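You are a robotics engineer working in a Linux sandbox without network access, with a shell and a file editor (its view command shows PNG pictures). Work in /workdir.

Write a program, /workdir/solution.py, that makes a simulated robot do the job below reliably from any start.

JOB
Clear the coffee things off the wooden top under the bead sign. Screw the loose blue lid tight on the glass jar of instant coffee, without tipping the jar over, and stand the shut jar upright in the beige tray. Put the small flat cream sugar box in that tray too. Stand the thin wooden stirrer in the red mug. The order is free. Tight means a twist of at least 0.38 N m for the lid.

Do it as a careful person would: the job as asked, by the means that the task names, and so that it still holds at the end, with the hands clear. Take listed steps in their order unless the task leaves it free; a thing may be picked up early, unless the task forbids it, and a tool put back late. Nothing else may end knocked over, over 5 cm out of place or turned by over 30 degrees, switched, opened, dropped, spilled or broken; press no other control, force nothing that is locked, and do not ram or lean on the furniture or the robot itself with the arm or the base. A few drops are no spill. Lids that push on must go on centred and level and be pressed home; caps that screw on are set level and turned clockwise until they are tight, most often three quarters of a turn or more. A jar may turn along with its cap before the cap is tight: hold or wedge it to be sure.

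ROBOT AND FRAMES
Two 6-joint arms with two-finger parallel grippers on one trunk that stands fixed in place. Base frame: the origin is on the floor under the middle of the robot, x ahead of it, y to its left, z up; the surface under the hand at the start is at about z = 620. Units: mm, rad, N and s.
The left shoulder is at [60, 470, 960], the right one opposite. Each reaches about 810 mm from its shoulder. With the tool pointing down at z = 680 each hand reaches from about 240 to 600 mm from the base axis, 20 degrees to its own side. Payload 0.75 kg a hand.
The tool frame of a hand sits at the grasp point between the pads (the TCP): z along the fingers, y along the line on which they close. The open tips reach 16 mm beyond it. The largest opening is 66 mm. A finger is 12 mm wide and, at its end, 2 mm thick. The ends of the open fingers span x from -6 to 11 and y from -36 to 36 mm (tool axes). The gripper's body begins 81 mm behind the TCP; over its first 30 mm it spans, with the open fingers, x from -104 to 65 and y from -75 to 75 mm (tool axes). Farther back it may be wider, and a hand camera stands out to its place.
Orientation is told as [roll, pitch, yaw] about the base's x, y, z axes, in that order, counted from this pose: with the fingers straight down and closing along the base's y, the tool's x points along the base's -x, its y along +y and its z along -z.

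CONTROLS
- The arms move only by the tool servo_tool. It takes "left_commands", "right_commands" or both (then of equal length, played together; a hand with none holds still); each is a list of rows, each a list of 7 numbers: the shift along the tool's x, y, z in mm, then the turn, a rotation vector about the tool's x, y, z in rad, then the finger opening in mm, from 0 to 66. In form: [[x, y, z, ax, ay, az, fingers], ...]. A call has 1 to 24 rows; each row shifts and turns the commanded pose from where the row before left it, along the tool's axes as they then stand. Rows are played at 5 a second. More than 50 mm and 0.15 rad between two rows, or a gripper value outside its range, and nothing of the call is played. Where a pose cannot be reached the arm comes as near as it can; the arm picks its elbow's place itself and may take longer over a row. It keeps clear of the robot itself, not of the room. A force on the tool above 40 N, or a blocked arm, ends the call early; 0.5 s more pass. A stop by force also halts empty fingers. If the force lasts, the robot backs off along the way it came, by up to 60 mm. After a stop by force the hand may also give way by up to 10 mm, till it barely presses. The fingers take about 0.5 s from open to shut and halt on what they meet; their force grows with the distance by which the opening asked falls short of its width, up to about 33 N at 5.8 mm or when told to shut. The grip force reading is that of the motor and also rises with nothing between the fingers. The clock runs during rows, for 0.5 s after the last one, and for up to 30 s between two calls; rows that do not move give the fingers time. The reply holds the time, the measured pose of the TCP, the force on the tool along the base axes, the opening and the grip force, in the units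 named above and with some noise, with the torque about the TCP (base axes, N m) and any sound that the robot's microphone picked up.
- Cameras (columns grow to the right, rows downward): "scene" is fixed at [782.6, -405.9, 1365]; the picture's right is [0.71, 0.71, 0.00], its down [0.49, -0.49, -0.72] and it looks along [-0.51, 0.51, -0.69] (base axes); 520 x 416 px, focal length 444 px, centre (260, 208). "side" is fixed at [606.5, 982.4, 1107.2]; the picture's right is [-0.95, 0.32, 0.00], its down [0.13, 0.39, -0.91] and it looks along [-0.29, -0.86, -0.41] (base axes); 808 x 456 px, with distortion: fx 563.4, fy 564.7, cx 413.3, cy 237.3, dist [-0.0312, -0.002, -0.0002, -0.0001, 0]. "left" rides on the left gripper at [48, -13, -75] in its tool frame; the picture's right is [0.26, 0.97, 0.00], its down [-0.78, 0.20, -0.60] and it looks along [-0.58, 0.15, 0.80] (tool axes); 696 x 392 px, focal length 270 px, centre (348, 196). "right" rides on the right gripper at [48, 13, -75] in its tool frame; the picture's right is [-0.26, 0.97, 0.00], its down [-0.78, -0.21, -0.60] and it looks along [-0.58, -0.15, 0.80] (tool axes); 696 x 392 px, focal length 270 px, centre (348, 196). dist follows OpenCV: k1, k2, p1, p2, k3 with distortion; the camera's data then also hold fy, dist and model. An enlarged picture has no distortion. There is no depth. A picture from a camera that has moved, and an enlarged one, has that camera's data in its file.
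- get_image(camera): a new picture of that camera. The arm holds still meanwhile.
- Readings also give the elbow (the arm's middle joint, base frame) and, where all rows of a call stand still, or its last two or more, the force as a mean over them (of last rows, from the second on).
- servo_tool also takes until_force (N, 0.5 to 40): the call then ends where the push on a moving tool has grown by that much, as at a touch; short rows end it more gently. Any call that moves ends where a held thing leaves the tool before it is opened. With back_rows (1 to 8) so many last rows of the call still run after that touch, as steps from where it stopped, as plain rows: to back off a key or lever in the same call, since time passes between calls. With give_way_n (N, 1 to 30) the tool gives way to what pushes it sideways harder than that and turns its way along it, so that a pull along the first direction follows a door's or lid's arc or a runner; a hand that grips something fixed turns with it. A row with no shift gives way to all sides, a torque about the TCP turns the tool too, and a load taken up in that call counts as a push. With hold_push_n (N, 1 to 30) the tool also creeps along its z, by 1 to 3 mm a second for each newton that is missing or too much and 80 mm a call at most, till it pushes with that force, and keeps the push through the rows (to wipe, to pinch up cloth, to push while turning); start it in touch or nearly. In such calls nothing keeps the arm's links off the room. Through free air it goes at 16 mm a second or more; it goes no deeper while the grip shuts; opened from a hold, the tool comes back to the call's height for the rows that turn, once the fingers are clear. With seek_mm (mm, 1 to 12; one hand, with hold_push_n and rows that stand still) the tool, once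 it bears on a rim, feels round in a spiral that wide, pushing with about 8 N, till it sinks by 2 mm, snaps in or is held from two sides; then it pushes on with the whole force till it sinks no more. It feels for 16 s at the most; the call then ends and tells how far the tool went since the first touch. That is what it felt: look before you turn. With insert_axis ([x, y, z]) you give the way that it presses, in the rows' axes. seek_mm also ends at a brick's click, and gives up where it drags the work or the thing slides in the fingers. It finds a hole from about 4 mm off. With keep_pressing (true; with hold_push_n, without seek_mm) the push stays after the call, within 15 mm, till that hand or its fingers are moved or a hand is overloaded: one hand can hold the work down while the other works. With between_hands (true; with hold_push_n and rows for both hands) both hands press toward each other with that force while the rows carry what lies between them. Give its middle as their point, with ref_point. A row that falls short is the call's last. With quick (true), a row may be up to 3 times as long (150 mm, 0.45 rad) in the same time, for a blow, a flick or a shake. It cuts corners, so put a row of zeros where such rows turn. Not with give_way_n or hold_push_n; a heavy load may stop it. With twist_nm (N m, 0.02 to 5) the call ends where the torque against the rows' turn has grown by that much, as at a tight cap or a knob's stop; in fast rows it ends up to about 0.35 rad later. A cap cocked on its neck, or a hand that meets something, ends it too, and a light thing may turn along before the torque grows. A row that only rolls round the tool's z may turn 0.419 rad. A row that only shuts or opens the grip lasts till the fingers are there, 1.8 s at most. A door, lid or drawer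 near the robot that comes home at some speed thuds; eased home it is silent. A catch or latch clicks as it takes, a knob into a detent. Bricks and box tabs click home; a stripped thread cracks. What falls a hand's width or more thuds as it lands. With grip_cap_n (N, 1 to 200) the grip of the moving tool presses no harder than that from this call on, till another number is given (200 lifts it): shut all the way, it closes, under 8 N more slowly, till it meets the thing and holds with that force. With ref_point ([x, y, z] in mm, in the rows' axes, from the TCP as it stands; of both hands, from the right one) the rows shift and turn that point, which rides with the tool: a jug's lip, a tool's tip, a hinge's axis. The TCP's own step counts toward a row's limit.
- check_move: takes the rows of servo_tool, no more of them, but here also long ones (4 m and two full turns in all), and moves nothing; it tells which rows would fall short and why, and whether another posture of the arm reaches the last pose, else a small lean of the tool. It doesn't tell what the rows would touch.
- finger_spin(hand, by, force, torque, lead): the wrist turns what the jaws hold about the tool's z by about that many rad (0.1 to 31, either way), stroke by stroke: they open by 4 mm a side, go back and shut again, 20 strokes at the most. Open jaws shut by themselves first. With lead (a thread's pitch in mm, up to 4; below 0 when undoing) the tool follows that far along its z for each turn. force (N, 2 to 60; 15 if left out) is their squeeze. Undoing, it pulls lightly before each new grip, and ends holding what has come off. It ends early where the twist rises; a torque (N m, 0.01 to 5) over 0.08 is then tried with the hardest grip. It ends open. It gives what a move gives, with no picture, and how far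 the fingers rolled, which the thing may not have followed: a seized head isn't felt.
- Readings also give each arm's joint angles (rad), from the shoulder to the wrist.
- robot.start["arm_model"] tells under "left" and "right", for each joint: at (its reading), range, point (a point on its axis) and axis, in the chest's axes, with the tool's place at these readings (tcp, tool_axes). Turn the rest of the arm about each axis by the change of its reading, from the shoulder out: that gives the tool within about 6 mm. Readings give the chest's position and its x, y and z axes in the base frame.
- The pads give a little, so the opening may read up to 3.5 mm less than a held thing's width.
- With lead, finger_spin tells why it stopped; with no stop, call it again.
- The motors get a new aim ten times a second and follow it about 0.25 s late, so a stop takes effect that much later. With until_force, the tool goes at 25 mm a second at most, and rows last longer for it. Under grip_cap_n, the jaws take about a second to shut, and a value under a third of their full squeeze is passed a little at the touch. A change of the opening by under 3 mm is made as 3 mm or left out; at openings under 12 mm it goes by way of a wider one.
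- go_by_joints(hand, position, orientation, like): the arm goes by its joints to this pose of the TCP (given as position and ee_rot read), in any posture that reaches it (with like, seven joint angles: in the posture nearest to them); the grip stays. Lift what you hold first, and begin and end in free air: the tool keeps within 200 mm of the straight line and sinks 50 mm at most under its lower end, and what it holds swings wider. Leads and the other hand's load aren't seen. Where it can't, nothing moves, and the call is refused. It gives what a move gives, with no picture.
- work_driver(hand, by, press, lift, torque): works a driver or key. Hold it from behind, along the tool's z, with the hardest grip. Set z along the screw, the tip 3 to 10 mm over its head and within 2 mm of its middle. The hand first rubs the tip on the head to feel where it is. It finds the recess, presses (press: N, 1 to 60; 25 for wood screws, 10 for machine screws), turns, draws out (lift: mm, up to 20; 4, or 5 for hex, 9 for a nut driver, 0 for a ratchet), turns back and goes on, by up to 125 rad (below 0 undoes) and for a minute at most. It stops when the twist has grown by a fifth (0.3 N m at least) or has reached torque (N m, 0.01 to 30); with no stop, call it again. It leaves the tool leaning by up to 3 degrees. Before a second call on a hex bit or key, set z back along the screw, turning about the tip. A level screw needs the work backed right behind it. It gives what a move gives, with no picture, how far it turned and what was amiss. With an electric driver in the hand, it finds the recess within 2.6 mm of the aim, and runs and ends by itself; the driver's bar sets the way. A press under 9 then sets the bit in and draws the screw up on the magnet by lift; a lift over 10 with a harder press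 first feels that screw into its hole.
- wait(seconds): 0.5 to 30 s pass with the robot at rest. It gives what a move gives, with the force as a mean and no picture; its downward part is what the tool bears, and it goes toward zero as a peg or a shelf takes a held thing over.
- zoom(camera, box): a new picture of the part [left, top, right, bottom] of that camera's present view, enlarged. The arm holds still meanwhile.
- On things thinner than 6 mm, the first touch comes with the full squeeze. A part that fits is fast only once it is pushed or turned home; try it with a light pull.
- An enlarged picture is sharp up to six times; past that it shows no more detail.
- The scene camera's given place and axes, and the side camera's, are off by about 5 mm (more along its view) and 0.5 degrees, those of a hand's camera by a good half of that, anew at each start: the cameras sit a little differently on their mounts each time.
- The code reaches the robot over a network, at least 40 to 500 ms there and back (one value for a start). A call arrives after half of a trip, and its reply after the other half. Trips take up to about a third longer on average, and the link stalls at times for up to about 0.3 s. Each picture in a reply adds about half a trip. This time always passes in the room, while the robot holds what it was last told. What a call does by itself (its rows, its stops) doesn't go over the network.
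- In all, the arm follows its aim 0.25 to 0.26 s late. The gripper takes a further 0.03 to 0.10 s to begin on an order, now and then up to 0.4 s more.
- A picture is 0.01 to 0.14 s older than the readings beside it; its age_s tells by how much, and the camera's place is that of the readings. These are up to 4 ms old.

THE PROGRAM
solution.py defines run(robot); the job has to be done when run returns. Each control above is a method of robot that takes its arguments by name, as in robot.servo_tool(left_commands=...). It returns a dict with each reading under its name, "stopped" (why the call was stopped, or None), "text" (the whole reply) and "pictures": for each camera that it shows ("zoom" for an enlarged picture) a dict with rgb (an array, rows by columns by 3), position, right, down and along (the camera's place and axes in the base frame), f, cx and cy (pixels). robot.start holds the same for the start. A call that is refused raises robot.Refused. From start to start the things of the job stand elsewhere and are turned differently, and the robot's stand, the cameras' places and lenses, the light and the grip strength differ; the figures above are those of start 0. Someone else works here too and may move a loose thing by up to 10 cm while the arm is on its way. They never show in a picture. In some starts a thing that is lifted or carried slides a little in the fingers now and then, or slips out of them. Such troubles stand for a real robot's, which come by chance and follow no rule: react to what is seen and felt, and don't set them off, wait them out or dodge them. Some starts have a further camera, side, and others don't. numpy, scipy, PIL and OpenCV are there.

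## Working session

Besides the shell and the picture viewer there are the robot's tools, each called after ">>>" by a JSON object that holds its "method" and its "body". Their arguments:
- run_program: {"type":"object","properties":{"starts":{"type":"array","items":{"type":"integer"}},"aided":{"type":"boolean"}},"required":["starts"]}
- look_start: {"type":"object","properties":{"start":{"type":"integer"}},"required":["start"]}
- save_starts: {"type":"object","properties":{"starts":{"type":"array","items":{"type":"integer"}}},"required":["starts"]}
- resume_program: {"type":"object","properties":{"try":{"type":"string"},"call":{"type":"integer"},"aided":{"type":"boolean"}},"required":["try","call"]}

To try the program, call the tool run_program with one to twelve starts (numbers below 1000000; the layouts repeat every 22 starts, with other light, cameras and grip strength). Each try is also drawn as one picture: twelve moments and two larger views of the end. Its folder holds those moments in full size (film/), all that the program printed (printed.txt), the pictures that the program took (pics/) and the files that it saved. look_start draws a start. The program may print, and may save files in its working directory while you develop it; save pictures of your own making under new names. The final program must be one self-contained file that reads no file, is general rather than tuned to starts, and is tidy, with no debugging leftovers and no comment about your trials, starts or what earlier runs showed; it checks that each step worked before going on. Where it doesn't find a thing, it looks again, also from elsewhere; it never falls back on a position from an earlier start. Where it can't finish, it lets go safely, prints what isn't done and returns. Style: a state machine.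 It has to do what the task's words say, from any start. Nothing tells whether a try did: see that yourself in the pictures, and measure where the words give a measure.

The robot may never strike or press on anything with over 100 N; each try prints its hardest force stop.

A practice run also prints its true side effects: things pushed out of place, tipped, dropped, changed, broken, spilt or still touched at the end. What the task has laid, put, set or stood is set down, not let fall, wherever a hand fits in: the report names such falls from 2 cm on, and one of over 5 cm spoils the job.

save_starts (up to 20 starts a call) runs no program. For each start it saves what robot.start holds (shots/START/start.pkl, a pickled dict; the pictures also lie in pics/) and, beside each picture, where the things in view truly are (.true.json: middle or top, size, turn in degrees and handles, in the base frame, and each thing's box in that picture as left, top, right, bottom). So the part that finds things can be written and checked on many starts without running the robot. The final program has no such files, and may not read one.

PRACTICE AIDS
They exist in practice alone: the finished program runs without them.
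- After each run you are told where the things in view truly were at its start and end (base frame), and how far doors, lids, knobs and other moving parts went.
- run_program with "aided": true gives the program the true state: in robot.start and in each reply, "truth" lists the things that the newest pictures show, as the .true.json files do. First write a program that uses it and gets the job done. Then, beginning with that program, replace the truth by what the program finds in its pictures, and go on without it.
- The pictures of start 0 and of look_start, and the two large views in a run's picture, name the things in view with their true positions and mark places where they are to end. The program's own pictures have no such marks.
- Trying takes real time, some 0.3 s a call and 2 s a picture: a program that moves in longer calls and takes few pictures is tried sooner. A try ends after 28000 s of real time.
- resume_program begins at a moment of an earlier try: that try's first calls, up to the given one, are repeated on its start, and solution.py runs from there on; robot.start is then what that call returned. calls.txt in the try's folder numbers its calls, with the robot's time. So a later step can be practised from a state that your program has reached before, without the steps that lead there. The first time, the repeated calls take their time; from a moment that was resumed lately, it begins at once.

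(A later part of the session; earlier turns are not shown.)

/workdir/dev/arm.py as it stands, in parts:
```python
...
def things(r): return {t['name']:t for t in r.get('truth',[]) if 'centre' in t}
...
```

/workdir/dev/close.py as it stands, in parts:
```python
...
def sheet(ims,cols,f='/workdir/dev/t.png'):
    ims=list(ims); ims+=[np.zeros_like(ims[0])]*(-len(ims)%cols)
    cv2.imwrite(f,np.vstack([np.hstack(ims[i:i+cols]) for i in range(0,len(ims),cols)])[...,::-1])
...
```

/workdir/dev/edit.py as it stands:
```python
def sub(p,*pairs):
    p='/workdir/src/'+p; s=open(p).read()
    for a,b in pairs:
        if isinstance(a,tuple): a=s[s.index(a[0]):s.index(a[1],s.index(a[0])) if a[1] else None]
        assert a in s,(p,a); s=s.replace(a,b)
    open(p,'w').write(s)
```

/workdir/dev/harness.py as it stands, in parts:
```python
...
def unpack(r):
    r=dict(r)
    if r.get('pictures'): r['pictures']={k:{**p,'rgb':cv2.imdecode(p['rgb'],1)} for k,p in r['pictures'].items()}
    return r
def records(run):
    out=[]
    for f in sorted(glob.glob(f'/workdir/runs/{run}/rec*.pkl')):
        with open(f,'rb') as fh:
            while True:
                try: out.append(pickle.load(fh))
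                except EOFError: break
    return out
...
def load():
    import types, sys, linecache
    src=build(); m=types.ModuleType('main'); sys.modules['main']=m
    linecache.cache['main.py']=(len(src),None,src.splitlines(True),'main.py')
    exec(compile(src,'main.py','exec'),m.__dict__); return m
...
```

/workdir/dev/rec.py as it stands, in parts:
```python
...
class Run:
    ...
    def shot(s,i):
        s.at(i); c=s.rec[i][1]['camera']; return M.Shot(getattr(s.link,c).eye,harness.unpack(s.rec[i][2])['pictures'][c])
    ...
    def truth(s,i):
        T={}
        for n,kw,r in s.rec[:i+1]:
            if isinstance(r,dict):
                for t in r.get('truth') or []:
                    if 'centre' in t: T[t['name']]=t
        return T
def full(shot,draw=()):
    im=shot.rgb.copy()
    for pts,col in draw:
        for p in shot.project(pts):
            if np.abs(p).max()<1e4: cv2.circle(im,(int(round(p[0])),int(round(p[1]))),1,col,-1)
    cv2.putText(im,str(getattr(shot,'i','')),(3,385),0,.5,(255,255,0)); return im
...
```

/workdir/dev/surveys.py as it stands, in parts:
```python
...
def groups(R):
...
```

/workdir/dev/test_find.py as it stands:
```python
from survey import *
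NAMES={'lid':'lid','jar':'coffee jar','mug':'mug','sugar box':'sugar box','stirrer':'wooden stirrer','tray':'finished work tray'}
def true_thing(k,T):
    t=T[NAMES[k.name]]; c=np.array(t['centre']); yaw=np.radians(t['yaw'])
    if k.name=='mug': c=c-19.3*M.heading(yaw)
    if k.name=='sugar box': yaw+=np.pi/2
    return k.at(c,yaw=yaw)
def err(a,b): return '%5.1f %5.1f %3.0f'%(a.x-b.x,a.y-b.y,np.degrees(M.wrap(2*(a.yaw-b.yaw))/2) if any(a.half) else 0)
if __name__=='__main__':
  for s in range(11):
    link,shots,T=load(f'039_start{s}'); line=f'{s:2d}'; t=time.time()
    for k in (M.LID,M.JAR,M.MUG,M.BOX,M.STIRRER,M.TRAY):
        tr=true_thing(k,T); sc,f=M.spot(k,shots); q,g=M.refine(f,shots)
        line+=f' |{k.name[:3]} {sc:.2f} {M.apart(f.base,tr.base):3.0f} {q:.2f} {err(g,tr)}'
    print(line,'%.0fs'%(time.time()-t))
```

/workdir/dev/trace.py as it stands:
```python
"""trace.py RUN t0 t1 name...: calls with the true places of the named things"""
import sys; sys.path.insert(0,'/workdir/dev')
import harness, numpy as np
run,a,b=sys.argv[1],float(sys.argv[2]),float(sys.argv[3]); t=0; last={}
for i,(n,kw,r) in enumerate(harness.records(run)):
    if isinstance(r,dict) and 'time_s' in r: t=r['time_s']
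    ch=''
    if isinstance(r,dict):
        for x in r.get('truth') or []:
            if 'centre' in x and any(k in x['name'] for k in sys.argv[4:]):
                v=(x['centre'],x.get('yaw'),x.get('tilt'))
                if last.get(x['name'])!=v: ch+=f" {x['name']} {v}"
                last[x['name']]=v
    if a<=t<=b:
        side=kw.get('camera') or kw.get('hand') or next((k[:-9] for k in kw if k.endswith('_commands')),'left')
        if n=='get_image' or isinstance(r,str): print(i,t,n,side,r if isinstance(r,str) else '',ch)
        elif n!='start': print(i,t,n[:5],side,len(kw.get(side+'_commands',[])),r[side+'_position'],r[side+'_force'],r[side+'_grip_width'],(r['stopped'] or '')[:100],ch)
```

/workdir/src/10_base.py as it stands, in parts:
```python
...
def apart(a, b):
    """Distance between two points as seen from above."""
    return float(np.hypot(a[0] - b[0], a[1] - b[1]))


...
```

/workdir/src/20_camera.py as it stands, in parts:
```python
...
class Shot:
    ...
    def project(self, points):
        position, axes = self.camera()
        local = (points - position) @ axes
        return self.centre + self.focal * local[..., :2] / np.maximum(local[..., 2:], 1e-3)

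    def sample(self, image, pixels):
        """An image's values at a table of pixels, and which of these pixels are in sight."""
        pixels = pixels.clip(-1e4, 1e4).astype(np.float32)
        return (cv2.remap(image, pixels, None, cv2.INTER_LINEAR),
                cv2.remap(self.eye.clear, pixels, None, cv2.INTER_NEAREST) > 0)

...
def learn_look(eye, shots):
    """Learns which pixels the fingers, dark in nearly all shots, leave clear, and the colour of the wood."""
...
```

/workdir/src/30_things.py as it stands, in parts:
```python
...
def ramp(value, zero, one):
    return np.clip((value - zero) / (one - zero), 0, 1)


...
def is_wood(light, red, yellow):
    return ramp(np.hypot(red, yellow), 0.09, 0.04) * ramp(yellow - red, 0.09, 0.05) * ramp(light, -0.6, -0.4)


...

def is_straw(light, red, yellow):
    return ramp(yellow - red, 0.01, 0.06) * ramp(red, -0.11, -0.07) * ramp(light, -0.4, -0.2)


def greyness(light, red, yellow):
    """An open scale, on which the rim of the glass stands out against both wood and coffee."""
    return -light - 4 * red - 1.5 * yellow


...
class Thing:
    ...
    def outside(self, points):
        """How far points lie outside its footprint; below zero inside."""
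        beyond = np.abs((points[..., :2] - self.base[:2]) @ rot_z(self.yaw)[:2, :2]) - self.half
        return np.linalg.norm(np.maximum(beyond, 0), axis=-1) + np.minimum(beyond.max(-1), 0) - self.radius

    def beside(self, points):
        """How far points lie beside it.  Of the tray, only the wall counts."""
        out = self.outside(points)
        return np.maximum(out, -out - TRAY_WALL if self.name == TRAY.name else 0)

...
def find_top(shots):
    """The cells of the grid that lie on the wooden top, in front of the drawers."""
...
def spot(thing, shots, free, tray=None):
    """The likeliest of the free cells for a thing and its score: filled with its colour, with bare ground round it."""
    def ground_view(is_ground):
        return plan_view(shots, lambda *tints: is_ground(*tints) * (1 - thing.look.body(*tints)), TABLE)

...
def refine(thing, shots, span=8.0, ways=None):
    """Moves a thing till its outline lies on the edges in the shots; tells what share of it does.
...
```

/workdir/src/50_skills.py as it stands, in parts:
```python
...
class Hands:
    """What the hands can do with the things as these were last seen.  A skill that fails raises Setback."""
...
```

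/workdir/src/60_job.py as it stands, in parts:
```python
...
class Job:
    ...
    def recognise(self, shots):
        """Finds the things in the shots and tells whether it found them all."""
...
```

```bash
cd /workdir/dev; rm -f t.png; python3 rec.py 048_start12 0 30 0.5; cp t.png t1.png; python3 trace.py 048_start18 330 340 "coffee jar" | cut -c1-250; echo;  python3 trace.py 048_start12 158 170.5 "coffee jar" | cut -c1-250
```

```text
048_start12 pairs 8170 share 0.84 t 7.0
    left [-16.7  -2.7  -1.5  27.   50.5 -23.3] [-0.1  2.5 -0.5] [4. 2.] [-1.4  0.6  0.4] [-6.4  3.1  0.4]
    right [-20.5  -2.6   2.4  90.   -5.6  49.4] [ 0.1 -2.5  1.6] [ 1. -3.] [-4.6 -2.8  2.7] [ 1.6 -3.7  1. ]
[5, 6, 9, 10, 13, 14, 17, 18, 21, 22, 25, 26]
258 331.1 servo left 2 [363.3, 135.8, 869.1] [2.1, -3.1, 6.1] 65.9  
259 331.1 get_image left  
260 332.5 servo left 4 [363.1, 133.4, 815.5] [2.9, -2.6, 6.4] 65.9  
261 332.5 get_image left  
262 333.8 servo left 3 [362.7, 134.7, 784.8] [2.0, -4.3, 6.5] 65.9  
263 335.4 servo left 5 [377.5, 117.6, 786.7] [-12.2, 14.6, 2.8] 65.9  
264 336.7 servo left 3 [377.5, 117.3, 786.7] [-5.4, 7.1, 4.2] 64.0   coffee jar ([377.0, 117.0, 702.0], 132.0, 0)
265 338.8 servo left 8 [379.8, 113.8, 828.0] [4.5, -6.3, 1.2] 0.0 stopped in row 6 (left hand): the held thing left the tool; the commanded pose is now the measured o  coffee jar ([376.0, 120.0, 701.0], 131.0, 0)
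266 340.0 servo left 3 [379.8, 113.9, 827.9] [5.9, -6.2, 1.9] 0.0  

108 158.5 servo left 2 [424.3, 158.0, 867.0] [3.0, -1.9, 6.4] 65.9  
109 158.5 get_image left  
110 160.2 servo left 4 [423.4, 156.5, 813.7] [3.5, -2.8, 5.2] 65.9  
111 160.2 get_image left  
112 161.8 servo left 3 [423.4, 157.7, 781.6] [1.8, -2.4, 5.7] 65.9  
113 163.4 servo left 5 [441.1, 143.1, 782.0] [-15.5, 11.9, 1.9] 65.9  
114 164.9 servo left 3 [441.7, 142.7, 782.1] [-14.0, 12.3, 2.5] 57.8   coffee jar ([442.0, 150.0, 702.0], -29.0, 0)
115 166.3 servo left 3 [440.5, 143.8, 792.4] [0.0, 1.1, -16.0] 57.8   coffee jar ([441.0, 152.0, 711.0], -29.0, 1)
116 167.4 servo left 2 [442.1, 142.1, 796.8] [-0.9, 1.9, -15.4] 57.8   coffee jar ([443.0, 150.0, 716.0], -29.0, 1)
117 169.5 servo left 4 [387.2, 94.0, 807.1] [2.1, -2.0, 0.3] 0.0 stopped in row 4 (left hand): the held thing left the tool; the commanded pose is now the measured o  coffee jar ([412.0, 125.0, 701.0], -32.0, 0)
```

View /workdir/dev/t1.png

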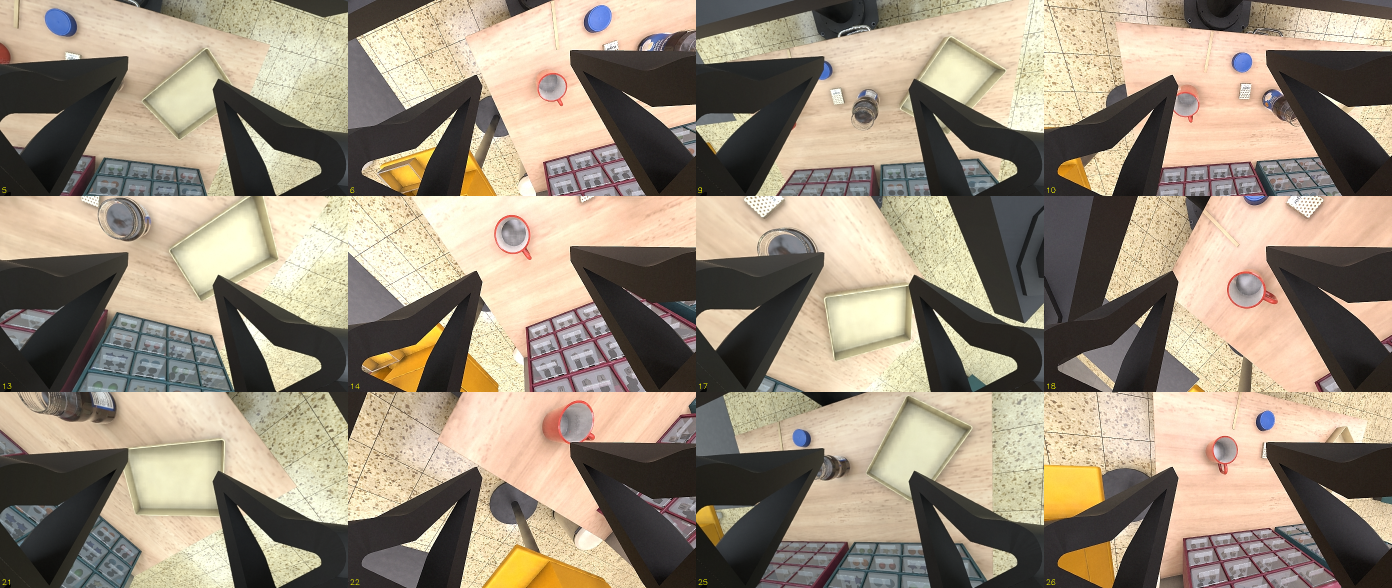

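```bash
cd /workdir/dev
cat surveys.py t_rec.py close.py | cut -c1-220; ls *.pkl 2>/dev/null | head
```

```text
"""All surveys (groups of 8 or 16 shots at the VIEWS) of recorded runs, with the truth at that time."""
from rec import *
def groups(R):
    out=[]; cur=[]
    for i,(n,kw,r) in enumerate(R.rec):
        if n!='get_image' or isinstance(r,str): continue
        R.at(i); arm=getattr(R.link,kw['camera']); p=arm.pose()
        d=[np.linalg.norm(p[0]-M.view_pose(arm,v)[0])+100*np.linalg.norm(M.to_rotvec(p[1].T@M.view_pose(arm,v)[1])) for v in M.VIEWS]
        k=int(np.argmin(d))
        if d[k]>40: continue
        if k==0 and kw['camera']=='left':
            cur=[]; out.append(cur)
        cur.append(i)
    return [g for g in out if len(g)>=8]
if __name__=='__main__':
    for run in sys.argv[1:]:
        R=Run(run)
        for g in groups(R):
            T=R.truth(g[-1]); R.at(g[0])
            print(run,g[0],len(g),R.link.reply['time_s'],' '.join(f"{n.split()[-1]}{np.round(t['centre']).astype(int).tolist()}".replace(' ','') for n,t in T.items() if n in NAMES.values()))
"""t_rec.py [all] RUN..: recognise on recorded surveys; prints the weakest figures and each miss"""
from surveys import *
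import glob, io, contextlib, re, collections
runs=[os.path.basename(p) for a in sys.argv[1:] for p in sorted(glob.glob('/workdir/runs/'+a))]
W=collections.defaultdict(list)
for run in runs:
    with contextlib.redirect_stdout(io.StringIO()): R=Run(run)
    J=M.Job.__new__(M.Job); J.hands=M.Hands(R.link); J.top=M.find_top(R.survey); off=None
    for g in groups(R):
        T=R.truth(g[-1]); S=[R.shot(i) for i in g[:8]]; f=io.StringIO()
        if not all(n in T for n in NAMES.values()): continue
        with contextlib.redirect_stdout(f): ok=J.recognise(S)
        bad=[]
        for k in KINDS:
            tr=true_thing(k,T); z=T[NAMES[k.name]]['centre'][2]; th=J.things.get(k.name)
            if k is M.LID and 770<z<783:
                if th or 'jar' not in J.things or J.things['jar'].height!=167: bad.append('not shut')
            elif k is M.STIRRER and z>660:
                if not th or th.foot!=M.MUG_FLOOR: bad.append('not in mug')
            elif not th or M.apart(th.base,tr.base)>16 or (k in (M.BOX,M.JAR) and (th.foot==624)!=(z-k.height/2>622)): bad.append(k.name)
        for m in re.finditer(r'   ([a-z ]+) (\d+) score (\S+) quality (\S+)',f.getvalue()): W[m[1]].append((float(m[3]),float(m[4])))
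        for m in re.finditer(r'lid on jar quality (\S+)',f.getvalue()): W['lid on' if T['lid']['centre'][2]>700 else 'lid off'].append((0,float(m[1])))
        if bad or not ok: print(run,g[0],ok,bad,f.getvalue(),flush=True)
for k,v in W.items(): print(k,len(v),'min',np.min(v,0),'p10',np.percentile(v,10,axis=0),'max',np.max(v,0))
from survey import *
import cv2, truth as TR
from test_find import true_thing, err
KINDS=(M.LID,M.JAR,M.MUG,M.BOX,M.STIRRER,M.TRAY)
def later_shots(run,link,skip=16):
    out=[]; n=0
    for i,(name,kw,r) in enumerate(harness.records(run)):
        if name not in('get_image','zoom','start') and not isinstance(r,str): link.reply=r
        if name in('get_image',) and kw['camera'] in('left','right'):
            n+=1
            if n>skip:
                arm=getattr(link,kw['camera']); out.append((i,M.Shot(arm.eye,harness.unpack(r)['pictures'][kw['camera']])))
    return out
def crop(shot,point,half=70,zoom=4,draw=()):
    c=shot.project(np.array(point)); x0,y0=int(c[0])-half,int(c[1])-half
    A=np.array([[zoom,0,-(x0)*zoom+ (zoom-1)/2],[0,zoom,-(y0)*zoom+(zoom-1)/2]],float)
    im=cv2.warpAffine(shot.rgb,A,(2*half*zoom,2*half*zoom),flags=cv2.INTER_CUBIC)
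    for pts,col in draw:
        for p in shot.project(pts)@A[:,:2].T+A[:,2]:
            if np.abs(p).max()<1e4: cv2.circle(im,(int(round(p[0])),int(round(p[1]))),1,col,-1)
    return im
def sheet(ims,cols,f='/workdir/dev/t.png'):
    ims=list(ims); ims+=[np.zeros_like(ims[0])]*(-len(ims)%cols)
    cv2.imwrite(f,np.vstack([np.hstack(ims[i:i+cols]) for i in range(0,len(ims),cols)])[...,::-1])
def world(run):
    link,shots,T=load(run); T=T or TR.load(int(run.split('start')[1])%22)[1]; f=f'/workdir/runs/{run}/W.pkl'
    if not os.path.exists(f): pickle.dump({k.name:(t.x,t.y,t.yaw) for k in KINDS for t in [M.refine(M.spot(k,shots)[1],shots)[1]]},open(f,'wb'))
    P=pickle.load(open(f,'rb')); W={k.name:k.at(P[k.name],yaw=P[k.name][2]) for k in KINDS}
    return link,shots,T,W
if __name__=='__main__':
    ims=[]
    for s in range(6):
        run=f'040_start{s}'; link,shots,T,W=world(run); L=later_shots(run,link)
        j=W['jar']; sh=L[2][1]
        print(s,[ (k.name[:3],err(W[k.name],true_thing(k,T))) for k in KINDS[:5]])
        ims.append(crop(sh,j.base+[0,0,130],half=75,zoom=3,draw=[(j.ring(163,-10)[::2],(0,255,0)),(j.ring(111)[::2],(255,0,0))]))
    sheet(ims,3)
```

```bash
cd /workdir/dev; cat > t_straw.py <<'E'
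from surveys import *
import io, contextlib
run=sys.argv[1]
with contextlib.redirect_stdout(io.StringIO()): R=Run(run)
g=groups(R)[1]; S=[R.shot(i) for i in g[:8]]
ims=[]
for s in S[1:8:2]:
    l,r,y=s.tints; t=y-r
    u=np.clip(128+t*800,0,255).astype(np.uint8)
    m=cv2.medianBlur(u,61)
    ims+= [s.rgb, np.dstack([u]*3), np.dstack([np.clip(128+(u.astype(int)-m)*2,0,255).astype(np.uint8)]*3)]
    print(s.eye.wood)
sheet([cv2.resize(i,None,fx=.7,fy=.7,interpolation=cv2.INTER_AREA) for i in ims],3)
E
rm -f t.png; python3 t_straw.py 048_start12
```

```text
[253. 212. 183.]
[253. 212. 183.]
[253. 212. 183.]
[253. 212. 183.]
```

View /workdir/dev/t.png

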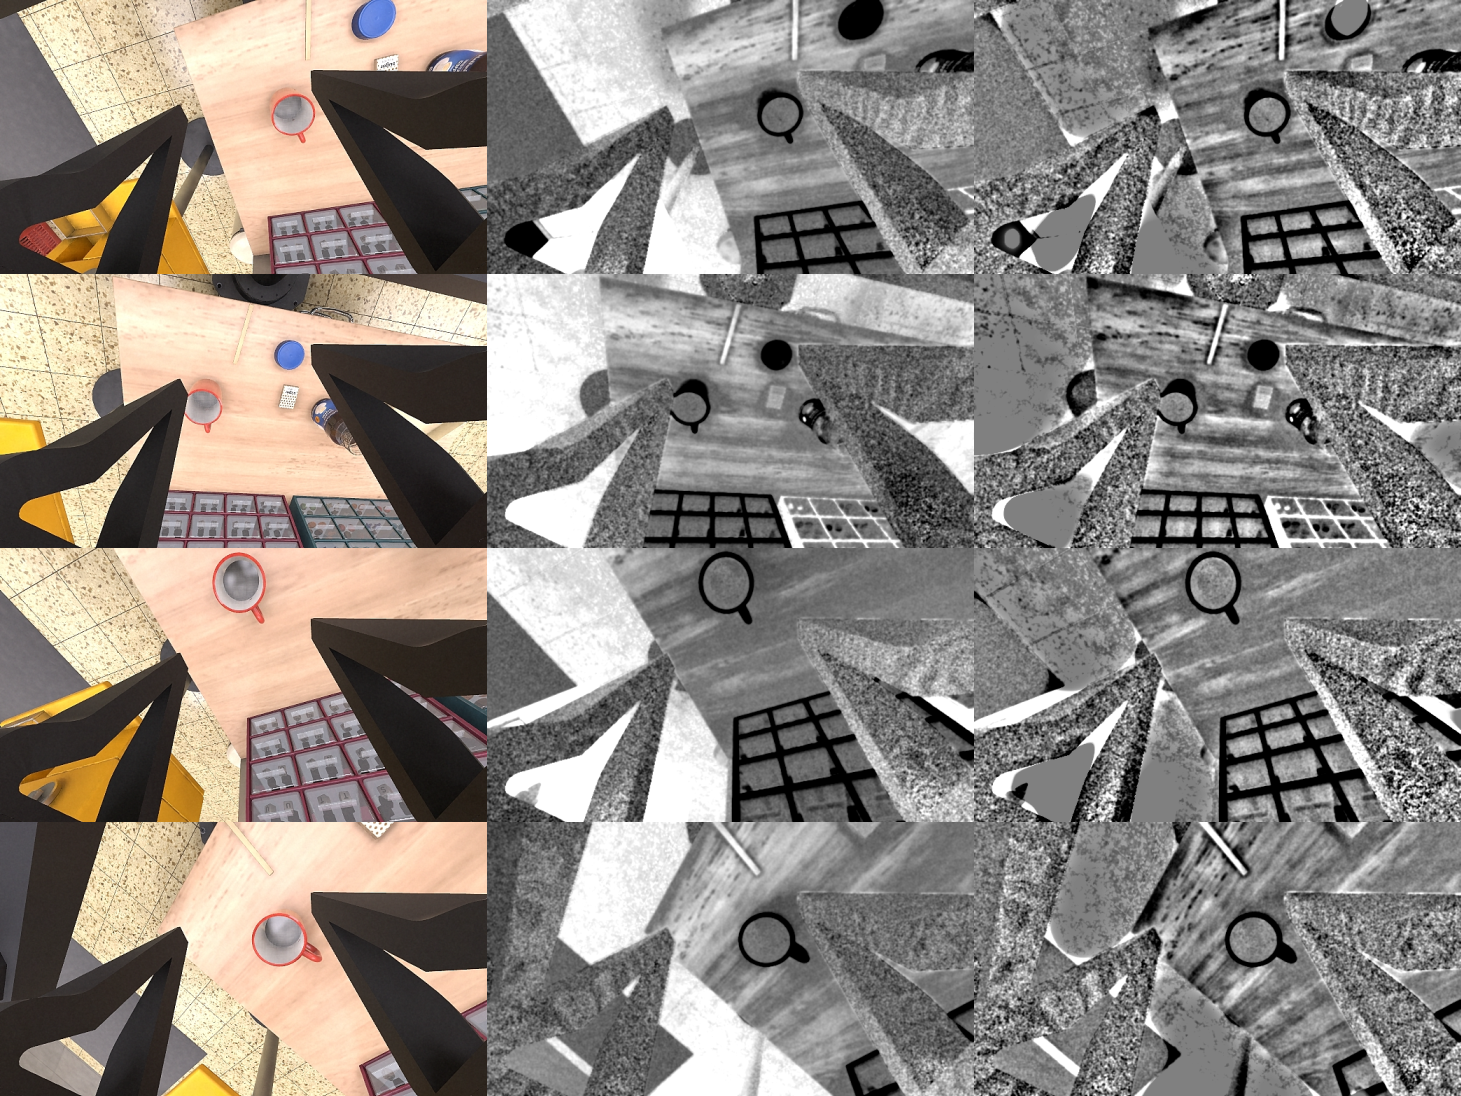

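```bash
cd /workdir/dev; cat > t_wood.py <<'E'
from surveys import *
import io, contextlib, glob
for run in [os.path.basename(p) for a in sys.argv[1:] for p in sorted(glob.glob('/workdir/runs/'+a))]:
    with contextlib.redirect_stdout(io.StringIO()): link,S,_=load(run)
    rec=harness.records(run)[:40]; T={}
    for n,kw,r in rec:
        if isinstance(r,dict):
            for t in r.get('truth') or []:
                if 'centre' in t: T[t['name']]=t
    top=M.find_top(S); free=cv2.erode(top.astype(np.uint8),np.ones((9,9),np.uint8))>0
    for k in KINDS:
        if NAMES[k.name] in T: free&=true_thing(k,T).outside(M.GRID)>25+k.height*.8
    P=np.dstack([M.GRID,np.full(M.GRID.shape[:2],620.)])
    for side in('left','right'):
        V=[]
        for s in S:
            if s.eye.arm.side!=side: continue
            v,seen=s.sample(np.dstack(s.tints),s.project(P)); V.append(v[seen&free])
        V=np.vstack(V); w=M.is_wood(*V.T)
        o=''
        for lo,hi in((2,10),(10,30),(30,70),(70,90),(90,98)):
            a,b=np.percentile(V[:,0],[lo,hi]); m=(V[:,0]>=a)&(V[:,0]<=b); o+=' | %.2f %.2f %.2f'%tuple(np.median(V[m],0))
        print(run[4:],side[0],getattr(link,side).eye.wood.astype(int),'wood %.2f'%w.mean(),o.replace('0.','.'),flush=True)
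E
python3 t_wood.py '048_*' '044_start[0135]'
```

```text
start12 l [223 199 170] wood 0.95  | -.10 -.00 .00 | -.03 -.00 .00 | .04 -.00 .00 | .09 -.02 -.00 | .15 -.03 -.01
start12 r [253 212 183] wood 0.67  | -.07 .02 .01 | -.03 .02 .01 | .02 -.02 .01 | .06 -.08 -.00 | .09 -.12 -.03
start13 l [191 159 139] wood 0.99  | -.09 .00 .01 | -.03 -.00 .00 | .03 -.01 .00 | .08 -.01 -.00 | .12 -.02 -.01
start13 r [182 155 136] wood 0.97  | -.05 -.00 .01 | -.02 -.00 .01 | .02 -.01 .00 | .09 -.02 -.01 | .16 -.03 -.03
start14 l [184 154 131] wood 0.99  | -.10 -.01 .00 | -.01 -.01 .00 | .05 -.01 -.00 | .11 -.02 -.01 | .18 -.02 -.01
start14 r [187 155 134] wood 0.95  | -.06 .00 .01 | -.03 -.00 .00 | .03 -.01 -.01 | .08 -.02 -.02 | .15 -.03 -.04
start16 l [196 161 132] wood 0.98  | -.10 -.00 .01 | -.04 -.01 .01 | .02 -.01 .00 | .07 -.01 -.01 | .13 -.02 -.02
start16 r [190 156 127] wood 0.97  | -.08 .00 .03 | -.04 -.01 .02 | .03 -.01 .01 | .11 -.02 -.00 | .19 -.03 -.03
start17 l [198 165 144] wood 0.97  | -.06 .00 .00 | -.02 -.00 .00 | .03 -.00 -.00 | .08 -.01 -.01 | .12 -.02 -.01
start17 r [208 154 130] wood 0.98  | -.08 .00 .02 | -.04 -.00 .01 | .03 -.01 .01 | .10 -.01 -.00 | .15 -.02 -.02
start18 l [251 209 173] wood 0.68  | -.11 .01 .01 | -.07 .01 .01 | .02 -.02 .00 | .07 -.08 -.00 | .11 -.15 -.01
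start18 r [214 173 142] wood 0.93  | -.07 .01 .01 | -.03 .01 .01 | .01 -.00 .00 | .07 -.02 -.01 | .15 -.05 -.03
start19 l [198 169 155] wood 0.96  | -.11 -.01 .00 | -.03 -.01 .00 | .04 -.01 -.00 | .10 -.02 -.01 | .14 -.03 -.02
start19 r [205 180 169] wood 0.96  | -.09 -.01 .01 | -.04 -.01 .01 | .03 -.01 .01 | .09 -.02 -.00 | .15 -.04 -.02
start2 l [207 171 141] wood 0.95  | -.12 .00 .01 | -.06 -.00 .00 | .01 -.01 .00 | .11 -.01 -.00 | .17 -.03 -.01
start2 r [222 175 141] wood 0.90  | -.07 .00 .01 | -.02 -.00 .01 | .04 -.01 .00 | .11 -.03 -.00 | .18 -.07 -.03
start20 l [231 196 165] wood 0.97  | -.10 .00 .01 | -.05 .00 .01 | -.01 -.00 .01 | .05 -.01 .00 | .09 -.02 -.00
start20 r [236 206 178] wood 0.94  | -.09 .00 .01 | -.04 -.00 .01 | .01 -.01 .00 | .06 -.02 -.00 | .10 -.04 -.02
start21 l [179 149 127] wood 0.95  | -.08 -.00 .01 | -.01 -.00 .00 | .05 -.01 -.00 | .16 -.02 -.02 | .20 -.03 -.03
start21 r [163 137 119] wood 0.95  | -.05 -.00 .01 | -.01 -.01 .01 | .05 -.01 .00 | .12 -.02 -.02 | .18 -.03 -.04
start0 l [236 198 171] wood 0.91  | -.09 -.00 .01 | -.04 -.01 .00 | .01 -.01 .00 | .07 -.03 -.00 | .13 -.07 -.01
start0 r [206 172 148] wood 0.94  | -.08 .02 .01 | -.04 .01 .01 | .02 -.00 .00 | .09 -.01 -.01 | .16 -.04 -.03
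start1 l [217 189 166] wood 0.97  | -.07 .00 .01 | -.03 -.01 .00 | .02 -.01 .00 | .08 -.02 -.00 | .13 -.03 -.01
start1 r [213 189 169] wood 0.94  | -.08 .01 .01 | -.05 .01 .01 | .01 -.01 .01 | .10 -.02 -.02 | .16 -.02 .00
start3 l [203 171 143] wood 0.95  | -.09 .00 .01 | -.02 -.00 .00 | .04 -.01 .00 | .10 -.02 -.01 | .17 -.03 -.01
start3 r [210 179 153] wood 0.95  | -.08 -.00 .01 | -.03 -.00 .01 | .02 -.01 .00 | .09 -.02 -.01 | .16 -.04 -.03
start5 l [225 196 177] wood 0.88  | -.07 .01 .01 | -.03 -.00 .00 | .03 -.01 .00 | .12 -.03 -.01 | .18 -.08 -.03
start5 r [210 185 171] wood 0.95  | -.08 .00 .01 | -.04 .00 .00 | .01 -.00 .00 | .06 -.01 -.00 | .13 -.03 -.03
```

```bash
cd /workdir/dev; python3 - <<'E'
from edit import sub
sub('30_things.py',(("def is_straw","def greyness"),'''def is_straw(light, red, yellow):
    """Yellower than what lies around it."""
    streak = (128 + 500 * (yellow - red)).clip(0, 255).astype(np.uint8)
    return ramp(streak.astype(np.float32) - cv2.medianBlur(streak, 71), 10, 35) * ramp(light, -0.4, -0.2)


'''),
("lambda *tints: is_ground(*tints) * (1 - thing.look.body(*tints))","lambda *tints: (0.25 + 0.75 * is_ground(*tints)) * (1 - thing.look.body(*tints))"))
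E
cat > t_margin.py <<'E'
"""t_margin.py TARGET_RED STEP RUNGLOB..: recognition on recorded surveys, brightened till the wood's red is TARGET_RED (0: as they are)"""
from surveys import *
import glob, io, contextlib, re, collections
target,stride=float(sys.argv[1]),int(sys.argv[2])
runs=[os.path.basename(p) for a in sys.argv[3:] for p in sorted(glob.glob('/workdir/runs/'+a))]
W=collections.defaultdict(list); F=collections.defaultdict(list); nbad=n=0
for run in runs:
    with contextlib.redirect_stdout(io.StringIO()): R=Run(run)
    gain={a.eye:(target/a.eye.wood[0] if target else 1) for a in R.link.arms}
    def bright(s):
        s.rgb=np.clip(s.rgb*gain[s.eye],0,255).astype(np.uint8); s.__dict__.pop('tints',None); return s
    for s in R.survey: bright(s)
    for a in R.link.arms: M.learn_look(a.eye,[s for s in R.survey if s.eye is a.eye])
    J=M.Job.__new__(M.Job); J.hands=M.Hands(R.link); J.top=M.find_top(R.survey)
    for g in groups(R)[1::stride]:
        T=R.truth(g[-1]); S=[bright(R.shot(i)) for i in g[:8]]; f=io.StringIO()
        if not all(n in T for n in NAMES.values()) or T['coffee jar'].get('tilt',0)>20: continue
        with contextlib.redirect_stdout(f): ok=J.recognise(S)
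        bad=[]; n+=1
        for k in KINDS:
            tr=true_thing(k,T); z=T[NAMES[k.name]]['centre'][2]; th=J.things.get(k.name)
            if k is M.LID and 770<z<783:
                if th or 'jar' not in J.things or J.things['jar'].height!=167: bad.append('not shut')
            elif k is M.STIRRER and z>660:
                if not th or th.foot!=M.MUG_FLOOR: bad.append('not in mug')
            elif not th or M.apart(th.base,tr.base)>16 or (k in (M.BOX,M.JAR) and (th.foot==624)!=(z-k.height/2>622)): bad.append(k.name)
        for m in re.finditer(r'   ([a-z ]+) (\d+) score (\S+) quality (\S+)',f.getvalue()): W[m[1]].append((float(m[3]),float(m[4])))
        if bad or not ok: nbad+=1; print(run,g[0],ok,bad,[l.strip() for l in f.getvalue().splitlines() if any(b in l for b in bad)],flush=True)
        elif n%3==0:
            free=J.top.copy()
            for t in J.things.values(): free&=t.beside(M.GRID)>6
            for k in (M.STIRRER,M.BOX,M.LID,M.JAR):
                sc,t=M.spot(k,S,free,J.things['tray']); F[k.name].append((sc,M.refine(t,S,max(8,.6*k.height,k.size/4))[0] if sc>.2 and k is not M.JAR else 0))
print(nbad,'bad of',n)
for k,v in W.items(): print(k,len(v),'min',np.min(v,0),'p10',np.percentile(v,10,axis=0).round(2),'false',np.max(F[k],0).round(2) if F[k] else '')
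E
(time python3 t_margin.py 0 2 '048_*' '044_*' > m0.txt 2>&1) 2>&1 | grep real & (time python3 t_margin.py 270 3 '048_*' '044_*' > m1.txt 2>&1) 2>&1 | grep real; wait; cut -c1-250 m0.txt; cut -c1-250 m1.txt
```

```text
real	4m38.824s
real	7m35.376s
0 bad of 85
tray 85 min [0.63 0.83] p10 [0.68 0.86] false 
mug 85 min [0.33 0.69] p10 [0.39 0.74] false 
jar 85 min [0.47 1.  ] p10 [0.54 1.  ] false [0.27 0.  ]
lid 36 min [0.59 0.72] p10 [0.7  0.86] false [0.39 0.19]
sugar box 85 min [0.55 0.75] p10 [0.69 0.88] false [0.42 0.49]
stirrer 76 min [0.58 0.89] p10 [0.8  0.94] false [0.64 0.97]
048_start12 39 False ['mug', 'sugar box', 'stirrer', 'tray'] ['tray 620 score 0.28 quality 0.31 [ 243.2 -348.5  620. ]', 'mug 620 score 0.25 quality 0.76 [ 430.  -168.3  620. ]', 'sugar box 620 score 0.53 quality 0.51 [ 297.4 -330.9  620. ]', 'stirre
048_start12 197 False ['mug', 'sugar box', 'stirrer', 'tray'] ['tray 620 score 0.29 quality 0.22 [ 250.9 -340.7  620. ]', 'mug 620 score 0.23 quality 0.72 [ 430.  -168.6  620. ]', 'sugar box 620 score 0.49 quality 0.52 [ 299.6 -330.9  620. ]', 'stirr
048_start12 399 False ['jar', 'mug', 'sugar box', 'stirrer', 'tray'] ['tray 620 score 0.34 quality 0.15 [ 574.1 -351.5  620. ]', 'mug 620 score 0.23 quality 0.75 [ 429.8 -168.3  620. ]', 'jar 620 score 0.50 quality 1.00 [387. 460. 620.]', 'lid on jar
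048_start13 68 False ['sugar box', 'stirrer', 'tray'] ['tray 620 score 0.43 quality 0.32 [566.5 440.5 620. ]', 'sugar box 620 score 0.48 quality 0.99 [338.5 311.7 620. ]', 'stirrer 620 score 0.53 quality 0.63 [666.4 -90.9 620. ]']
048_start13 222 False ['sugar box', 'stirrer', 'tray'] ['tray 620 score 0.44 quality 0.27 [544.5 466.3 620. ]', 'sugar box 620 score 0.38 quality 0.53 [460.2 548.  620. ]', 'stirrer 620 score 0.58 quality 0.59 [489.2 114.9 620. ]']
048_start13 383 False ['jar', 'sugar box', 'tray'] ['tray 620 score 0.40 quality 0.27 [555.5 432.2 620. ]', 'jar 620 score 0.60 quality 1.00 [357. 430. 620.]', 'lid on jar quality 1.00 [355.5 420.5 764.6]', 'sugar box 620 score 0.66 quality 1.00 [338
048_start14 67 False ['lid', 'jar', 'mug', 'sugar box', 'stirrer', 'tray'] ['tray 620 score 0.34 quality 0.22 [591.8 382.8 620. ]', 'mug 620 score 0.12 quality 0.83 [454.4 -64.1 620. ]', 'jar 620 score 0.03 quality 1.00 [ 540. -413.  620.]', 'lid 620
048_start14 209 False ['jar', 'mug', 'sugar box', 'stirrer', 'tray'] ['tray 620 score 0.36 quality 0.16 [ 598.7 -221.   620. ]', 'mug 620 score 0.12 quality 0.79 [454.3 -64.2 620. ]', 'jar 620 score 0.11 quality 1.00 [489. 175. 620.]', 'sugar box 620
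048_start16 65 True ['stirrer'] ['stirrer 620 score 0.59 quality 0.63 [492.3 139.4 620. ]']
048_start16 226 True ['stirrer'] ['stirrer 620 score 0.59 quality 0.65 [ 491.8 -291.3  620. ]']
048_start16 390 False ['jar', 'sugar box', 'tray'] ['tray 620 score 0.45 quality 0.35 [547.8 428.5 620. ]', 'jar 620 score 0.51 quality 1.00 [369. 421. 620.]', 'lid on jar quality 1.00 [369.  410.3 764.6]', 'sugar box 620 score 0.46 quality 0.99 [419
048_start17 66 True ['stirrer'] ['stirrer 620 score 0.63 quality 0.65 [ 498.6 -354.   620. ]']
048_start17 251 True ['stirrer'] ['stirrer 620 score 0.61 quality 0.61 [ 498.2 -356.   620. ]']
048_start17 396 False ['jar', 'sugar box', 'tray'] ['tray 620 score 0.44 quality 0.29 [ 384.9 -152.8  620. ]', 'jar 620 score 0.57 quality 1.00 [468. 325. 620.]', 'lid on jar quality 1.00 [463.3 317.6 764.6]', 'sugar box 620 score 0.62 quality 0.92 [
048_start18 66 True ['stirrer'] ['stirrer 620 score 0.66 quality 0.67 [ 494.7 -250.8  620. ]']
048_start18 236 True ['stirrer'] ['stirrer 620 score 0.66 quality 0.66 [ 494.3 -248.8  620. ]']
048_start18 377 False ['jar', 'sugar box', 'tray'] ['tray 620 score 0.38 quality 0.46 [477.4 416.2 620. ]', 'jar 620 score 0.59 quality 1.00 [408. 370. 620.]', 'lid on jar quality 1.00 [406.5 363.8 763.4]', 'sugar box 620 score 0.70 quality 0.90 [517
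048_start19 67 False ['stirrer'] ['stirrer 620 score 0.45 quality 0.45 [ 528.4 -241.3  620. ]']
048_start19 220 True ['stirrer'] ['stirrer 620 score 0.53 quality 0.68 [709.7  23.1 620. ]']
048_start2 70 True ['jar', 'tray'] ['tray 620 score 0.54 quality 0.53 [501.  360.8 620. ]', 'jar 620 score 0.37 quality 1.00 [372.  64. 620.]', 'lid on jar quality 0.10 [357.8  44.7 781.8]']
048_start2 222 True ['stirrer'] ['stirrer 620 score 0.65 quality 0.64 [ 539.9 -231.7  620. ]']
048_start2 377 False ['jar', 'sugar box', 'tray'] ['tray 620 score 0.47 quality 0.45 [502.7 361.3 620. ]', 'jar 620 score 0.49 quality 1.00 [414. 403. 620.]', 'lid on jar quality 1.00 [411.3 390.3 764.3]', 'sugar box 620 score 0.60 quality 0.98 [501.
048_start20 66 True ['stirrer'] ['stirrer 620 score 0.49 quality 0.58 [ 490.9 -144.1  620. ]']
048_start20 215 True ['stirrer'] ['stirrer 620 score 0.63 quality 0.53 [491.6 162.5 620. ]']
048_start20 371 True ['tray'] ['tray 620 score 0.43 quality 0.55 [459.5 431.5 620. ]']
048_start21 67 False ['lid', 'stirrer'] ['lid on jar quality 0.01 [378.4 107.8 773.8]', 'lid 620 score 0.05 quality 1.00 [313.  -87.3 620. ]', 'stirrer 620 score 0.52 quality 0.60 [ 486.9 -271.7  620. ]']
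048_start21 230 False ['stirrer'] ['stirrer 620 score 0.62 quality 0.49 [487.8  64.  620. ]']
048_start21 374 True ['stirrer', 'tray'] ['tray 620 score 0.35 quality 0.52 [538.8 349.8 620. ]', 'stirrer 620 score 0.75 quality 0.64 [ 487.3 -274.2  620. ]']
044_start0 54 True ['stirrer'] ['stirrer 620 score 0.75 quality 0.66 [483.5 194.9 620. ]']
044_start0 335 True ['stirrer'] ['stirrer 620 score 0.68 quality 0.57 [491.  246.7 620. ]']
044_start1 65 False ['sugar box', 'stirrer', 'tray'] ['tray 620 score 0.18 quality 0.20 [417.9 430.5 620. ]', 'sugar box 620 score 0.43 quality 0.21 [378.7 298.9 620. ]', 'stirrer 620 score 0.59 quality 0.69 [478.6 188.7 620. ]']
044_start1 243 False ['sugar box', 'stirrer', 'tray'] ['tray 620 score 0.18 quality 0.14 [552.8 384.  620. ]', 'sugar box 620 score 0.42 quality 0.20 [436.  346.6 620. ]', 'stirrer 620 score 0.56 quality 0.62 [491.2 209.2 620. ]']
044_start1 391 False ['jar', 'sugar box', 'stirrer', 'tray'] ['tray 620 score 0.22 quality 0.43 [398.7 384.3 620. ]', 'jar 620 score 0.56 quality 1.00 [321. 430. 620.]', 'lid on jar quality 1.00 [318.  424.4 764. ]', 'sugar box 620 score 0.41 quality
044_start10 72 False ['stirrer', 'tray'] ['tray 620 score 0.45 quality 0.22 [ 370.2 -281.   620. ]', 'stirrer 620 score 0.61 quality 0.81 [ 494.6 -176.8  620. ]']
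044_start10 216 False ['tray'] ['tray 620 score 0.47 quality 0.32 [ 381.2 -189.3  620. ]']
044_start10 389 False ['jar', 'stirrer', 'tray'] ['tray 620 score 0.51 quality 0.29 [ 409.5 -246.2  620. ]', 'jar 620 score 0.57 quality 1.00 [426. 313. 620.]', 'lid on jar quality 1.00 [423.3 308.  764.3]', 'stirrer 620 score 0.58 quality 0.74 [656.
044_start11 72 True ['stirrer'] ['stirrer 620 score 0.61 quality 0.57 [544.9  20.6 620. ]']
044_start15 67 False ['lid', 'stirrer'] ['lid on jar quality 0.07 [412.8 101.9 755.1]', 'lid 620 score 0.17 quality 1.00 [319.5  59.2 620. ]', 'stirrer 620 score 0.66 quality 0.58 [ 500.  -173.1  620. ]']
044_start15 254 True ['stirrer'] ['stirrer 620 score 0.71 quality 0.59 [ 500.8 -173.8  620. ]']
044_start3 65 False ['sugar box', 'tray'] ['tray 620 score 0.55 quality 0.50 [514.7 311.7 620. ]', 'sugar box 620 score 0.49 quality 0.91 [548.  266.5 620. ]']
044_start3 200 False ['sugar box', 'stirrer', 'tray'] ['tray 620 score 0.54 quality 0.45 [514.7 311.5 620. ]', 'sugar box 620 score 0.50 quality 0.90 [547.9 266.2 620. ]', 'stirrer 620 score 0.76 quality 0.57 [ 478.2 -239.7  620. ]']
044_start3 554 False ['sugar box', 'stirrer', 'tray'] ['tray 620 score 0.44 quality 0.25 [603.7 326.  620. ]', 'sugar box 620 score 0.41 quality 0.20 [362.8 257.  620. ]', 'stirrer 620 score 0.77 quality 0.64 [ 479.  -230.8  620. ]']
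044_start3 759 True ['stirrer', 'tray'] ['tray 620 score 0.39 quality 0.52 [560.8 308.  620. ]', 'stirrer 620 score 0.77 quality 0.57 [ 478.9 -245.8  620. ]']
044_start5 234 False ['sugar box', 'tray'] ['tray 620 score 0.38 quality 0.47 [547.4 347.  620. ]', 'sugar box 620 score 0.45 quality 0.18 [276.9 185.6 620. ]']
044_start5 393 False ['jar', 'sugar box', 'tray'] ['tray 620 score 0.39 quality 0.45 [578.3 316.3 620. ]', 'jar 620 score 0.48 quality 1.00 [570. 409. 620.]', 'lid on jar quality 0.98 [560.8 402.8 763.7]', 'sugar box 620 score 0.59 quality 1.00 [543.
044_start6 66 False ['sugar box'] ['sugar box 624 score 0.45 quality 0.26 [442.7 462.2 624. ]']
044_start6 209 False ['sugar box', 'tray'] ['tray 620 score 0.37 quality 0.48 [457.  386.9 620. ]', 'sugar box 620 score 0.40 quality 0.31 [682.1 508.2 620. ]']
044_start6 387 True ['stirrer'] ['stirrer 620 score 0.61 quality 0.54 [656.  -21.7 620. ]']
044_start7 64 False ['sugar box', 'stirrer', 'tray'] ['tray 620 score 0.31 quality 0.24 [ 639.2 -210.4  620. ]', 'sugar box 620 score 0.48 quality 0.40 [391.7 290.7 620. ]', 'stirrer 620 score 0.40 quality 0.69 [440.5 483.2 620. ]']
044_start7 213 False ['sugar box', 'stirrer', 'tray'] ['tray 620 score 0.29 quality 0.44 [447.2 339.2 620. ]', 'sugar box 620 score 0.46 quality 0.36 [394.  287.5 620. ]', 'stirrer 620 score 0.42 quality 0.46 [422.6 489.5 620. ]']
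044_start7 583 False ['sugar box', 'stirrer', 'tray'] ['tray 620 score 0.28 quality 0.46 [447.5 339.2 620. ]', 'sugar box 620 score 0.47 quality 0.42 [390.5 288.  620. ]', 'stirrer 620 score 0.43 quality 0.80 [558.2 380.1 620. ]']
044_start8 66 False ['sugar box', 'stirrer', 'tray'] ['tray 620 score 0.20 quality 0.51 [365.7 313.2 620. ]', 'sugar box 620 score 0.38 quality 0.35 [270.5 150.5 620. ]', 'stirrer 620 score 0.63 quality 0.58 [ 492.2 -238.8  620. ]']
044_start8 217 False ['sugar box', 'stirrer', 'tray'] ['tray 620 score 0.21 quality 0.51 [365.5 313.4 620. ]', 'sugar box 620 score 0.38 quality 0.32 [280.1 269.5 620. ]', 'stirrer 620 score 0.47 quality 0.79 [492.9 337.  620. ]']
044_start8 624 False ['sugar box', 'stirrer', 'tray'] ['tray 620 score 0.19 quality 0.28 [572.5 326.3 620. ]', 'sugar box 620 score 0.37 quality 0.28 [292.1 258.9 620. ]', 'stirrer 620 score 0.44 quality 0.73 [494.6 316.7 620. ]']
044_start9 65 False ['lid', 'stirrer', 'tray'] ['tray 620 score 0.67 quality 0.25 [563.2 431.5 620. ]', 'lid on jar quality 0.12 [378.1  97.3 788.9]', 'lid 620 score 0.03 quality 0.03 [434.5  -3.2 620. ]', 'stirrer 620 score 0.47 quality 0.42 [478.5 
044_start9 217 False ['stirrer', 'tray'] ['tray 620 score 0.68 quality 0.17 [570.6 365.7 620. ]', 'stirrer 620 score 0.51 quality 0.64 [486.  -41.3 620. ]']
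044_start9 358 False ['stirrer', 'tray'] ['tray 620 score 0.60 quality 0.29 [443.7 388.2 620. ]', 'stirrer 620 score 0.53 quality 0.43 [479.3 145.5 620. ]']
044_start9 753 False ['stirrer', 'tray'] ['tray 620 score 0.62 quality 0.18 [411.4 397.8 620. ]', 'stirrer 620 score 0.52 quality 0.53 [486.7 140.3 620. ]']
58 bad of 61
tray 61 min [0.18 0.14] p10 [0.28 0.22] false 
mug 61 min [0.12 0.72] p10 [0.28 0.76] false 
jar 61 min [0.03 1.  ] p10 [0.35 1.  ] false 
lid 26 min [0. 0.] p10 [0.11 0.76] false 
sugar box 61 min [0.25 0.18] p10 [0.4  0.31] false 
stirrer 53 min [0.37 0.42] p10 [0.45 0.52] false 
```

```bash
cd /workdir/dev; cat > t_bright.py <<'E'
import glob, cv2, numpy as np, pickle, sys
out=[]
for d in sorted(glob.glob('/workdir/shots/*/start.pkl'),key=lambda p:int(p.split('/')[-2])):
    S=pickle.load(open(d,'rb'))
    for c in('left','right'):
        im=S['pictures'][c]['rgb'].astype(float); r,g,b=im.transpose(2,0,1)
        m=(r>1.06*g)&(r<1.45*g)&(g>1.03*b)&(g<1.33*b)&(g>90)
        out.append((int(d.split('/')[-2]),c[0],*np.median(im[m],0),(r[m]>250).mean(),im.mean(),m.mean()))
out.sort(key=lambda o:-o[2]-o[5])
for o in out[:12]: print(o[0],o[1],np.round(o[2:],2))
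print(len(out),np.percentile([o[2] for o in out],[0,10,50,90,100]), np.percentile([o[6] for o in out],[0,10,50,90,100]))
E
python3 t_bright.py
cat > t_expo.py <<'E'
import harness, numpy as np, sys
for run in sys.argv[1:]:
  for c in('left','right'):
    o=[]
    for n,kw,r in harness.records(run)[:130]:
        if n=='get_image' and kw['camera']==c:
            im=harness.unpack(r)['pictures'][c]['rgb'].astype(float); R,g,b=im.transpose(2,0,1)
            m=(R>1.03*g)&(R<1.45*g)&(g>1.03*b)&(g<1.33*b)&(g>90); o.append('%d/%d'%(np.median(g[m]),im.mean()))
    print(run,c,' '.join(o))
E
python3 t_expo.py 048_start12 048_start18 048_start21
```

```text
18 l [245.   210.   171.     0.35 142.73   0.4 ]
15 r [2.3800e+02 2.0400e+02 1.8000e+02 1.5000e-01 1.3504e+02 4.0000e-01]
1 l [2.3600e+02 2.0800e+02 1.8200e+02 2.0000e-01 1.4376e+02 2.9000e-01]
12 r [2.3500e+02 1.9400e+02 1.6700e+02 9.0000e-02 1.3217e+02 5.1000e-01]
8 l [2.3500e+02 2.0700e+02 1.8900e+02 8.0000e-02 1.4279e+02 2.6000e-01]
15 l [2.3400e+02 1.9400e+02 1.6200e+02 2.0000e-01 1.3322e+02 5.3000e-01]
20 l [2.340e+02 2.050e+02 1.710e+02 1.300e-01 1.407e+02 4.100e-01]
12 l [2.3400e+02 2.0900e+02 1.7800e+02 1.2000e-01 1.4327e+02 2.3000e-01]
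36 l [2.3100e+02 2.0700e+02 1.8200e+02 7.0000e-02 1.4105e+02 2.3000e-01]
7 r [2.3000e+02 2.0100e+02 1.7300e+02 3.0000e-02 1.2685e+02 3.5000e-01]
20 r [2.3000e+02 2.0100e+02 1.7300e+02 1.0000e-02 1.3084e+02 3.7000e-01]
33 l [2.2900e+02 1.9900e+02 1.7000e+02 1.9000e-01 1.3167e+02 4.1000e-01]
80 [150.  178.8 203.  231.3 245. ] [ 86.1565811   99.51139346 115.16431113 134.63685711 143.75801348]
048_start12 left 193/135 205/133 207/143 209/137 202/140 189/128 207/125 207/134 209/147 214/142 206/141 202/134 203/125 199/128 170/110 203/108 155/113 195/137 205/136 192/130 186/122 201/127 192/121 193/122
048_start12 right 225/144 215/140 226/151 210/131 212/142 216/143 198/127 219/135 217/139 218/143 207/134 216/138 218/122 218/124 208/118 222/142 204/133 206/133 214/136 208/118
048_start18 left 214/146 200/132 208/139 212/133 204/140 219/151 210/128 223/148 201/121 188/125 193/132 213/131 164/107 215/148 210/140 212/144 209/131 204/126 203/127 210/136 198/124 195/123 217/150 208/138 217/150 214/136
048_start18 right 183/114 179/112 182/114 176/108 180/117 183/115 168/106 173/100 178/97 181/100 166/90 190/119 180/113 170/106 190/117 194/106 191/105 184/100 181/110 178/112 167/104 174/107
048_start21 left 172/121 167/113 153/100 168/105 171/121 157/107 154/94 158/101 144/81 155/88 158/87 151/82 153/85 173/120 154/102 163/112 159/102 157/88 163/92 160/90 167/115 180/121 160/110 160/102
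048_start21 right 146/97 147/97 153/99 138/83 143/97 153/103 132/82 136/84 138/78 141/81 133/76 137/88 157/104 137/89 148/94 163/105 138/96 136/95 134/85 137/90 139/89 135/87 140/91 144/92
```

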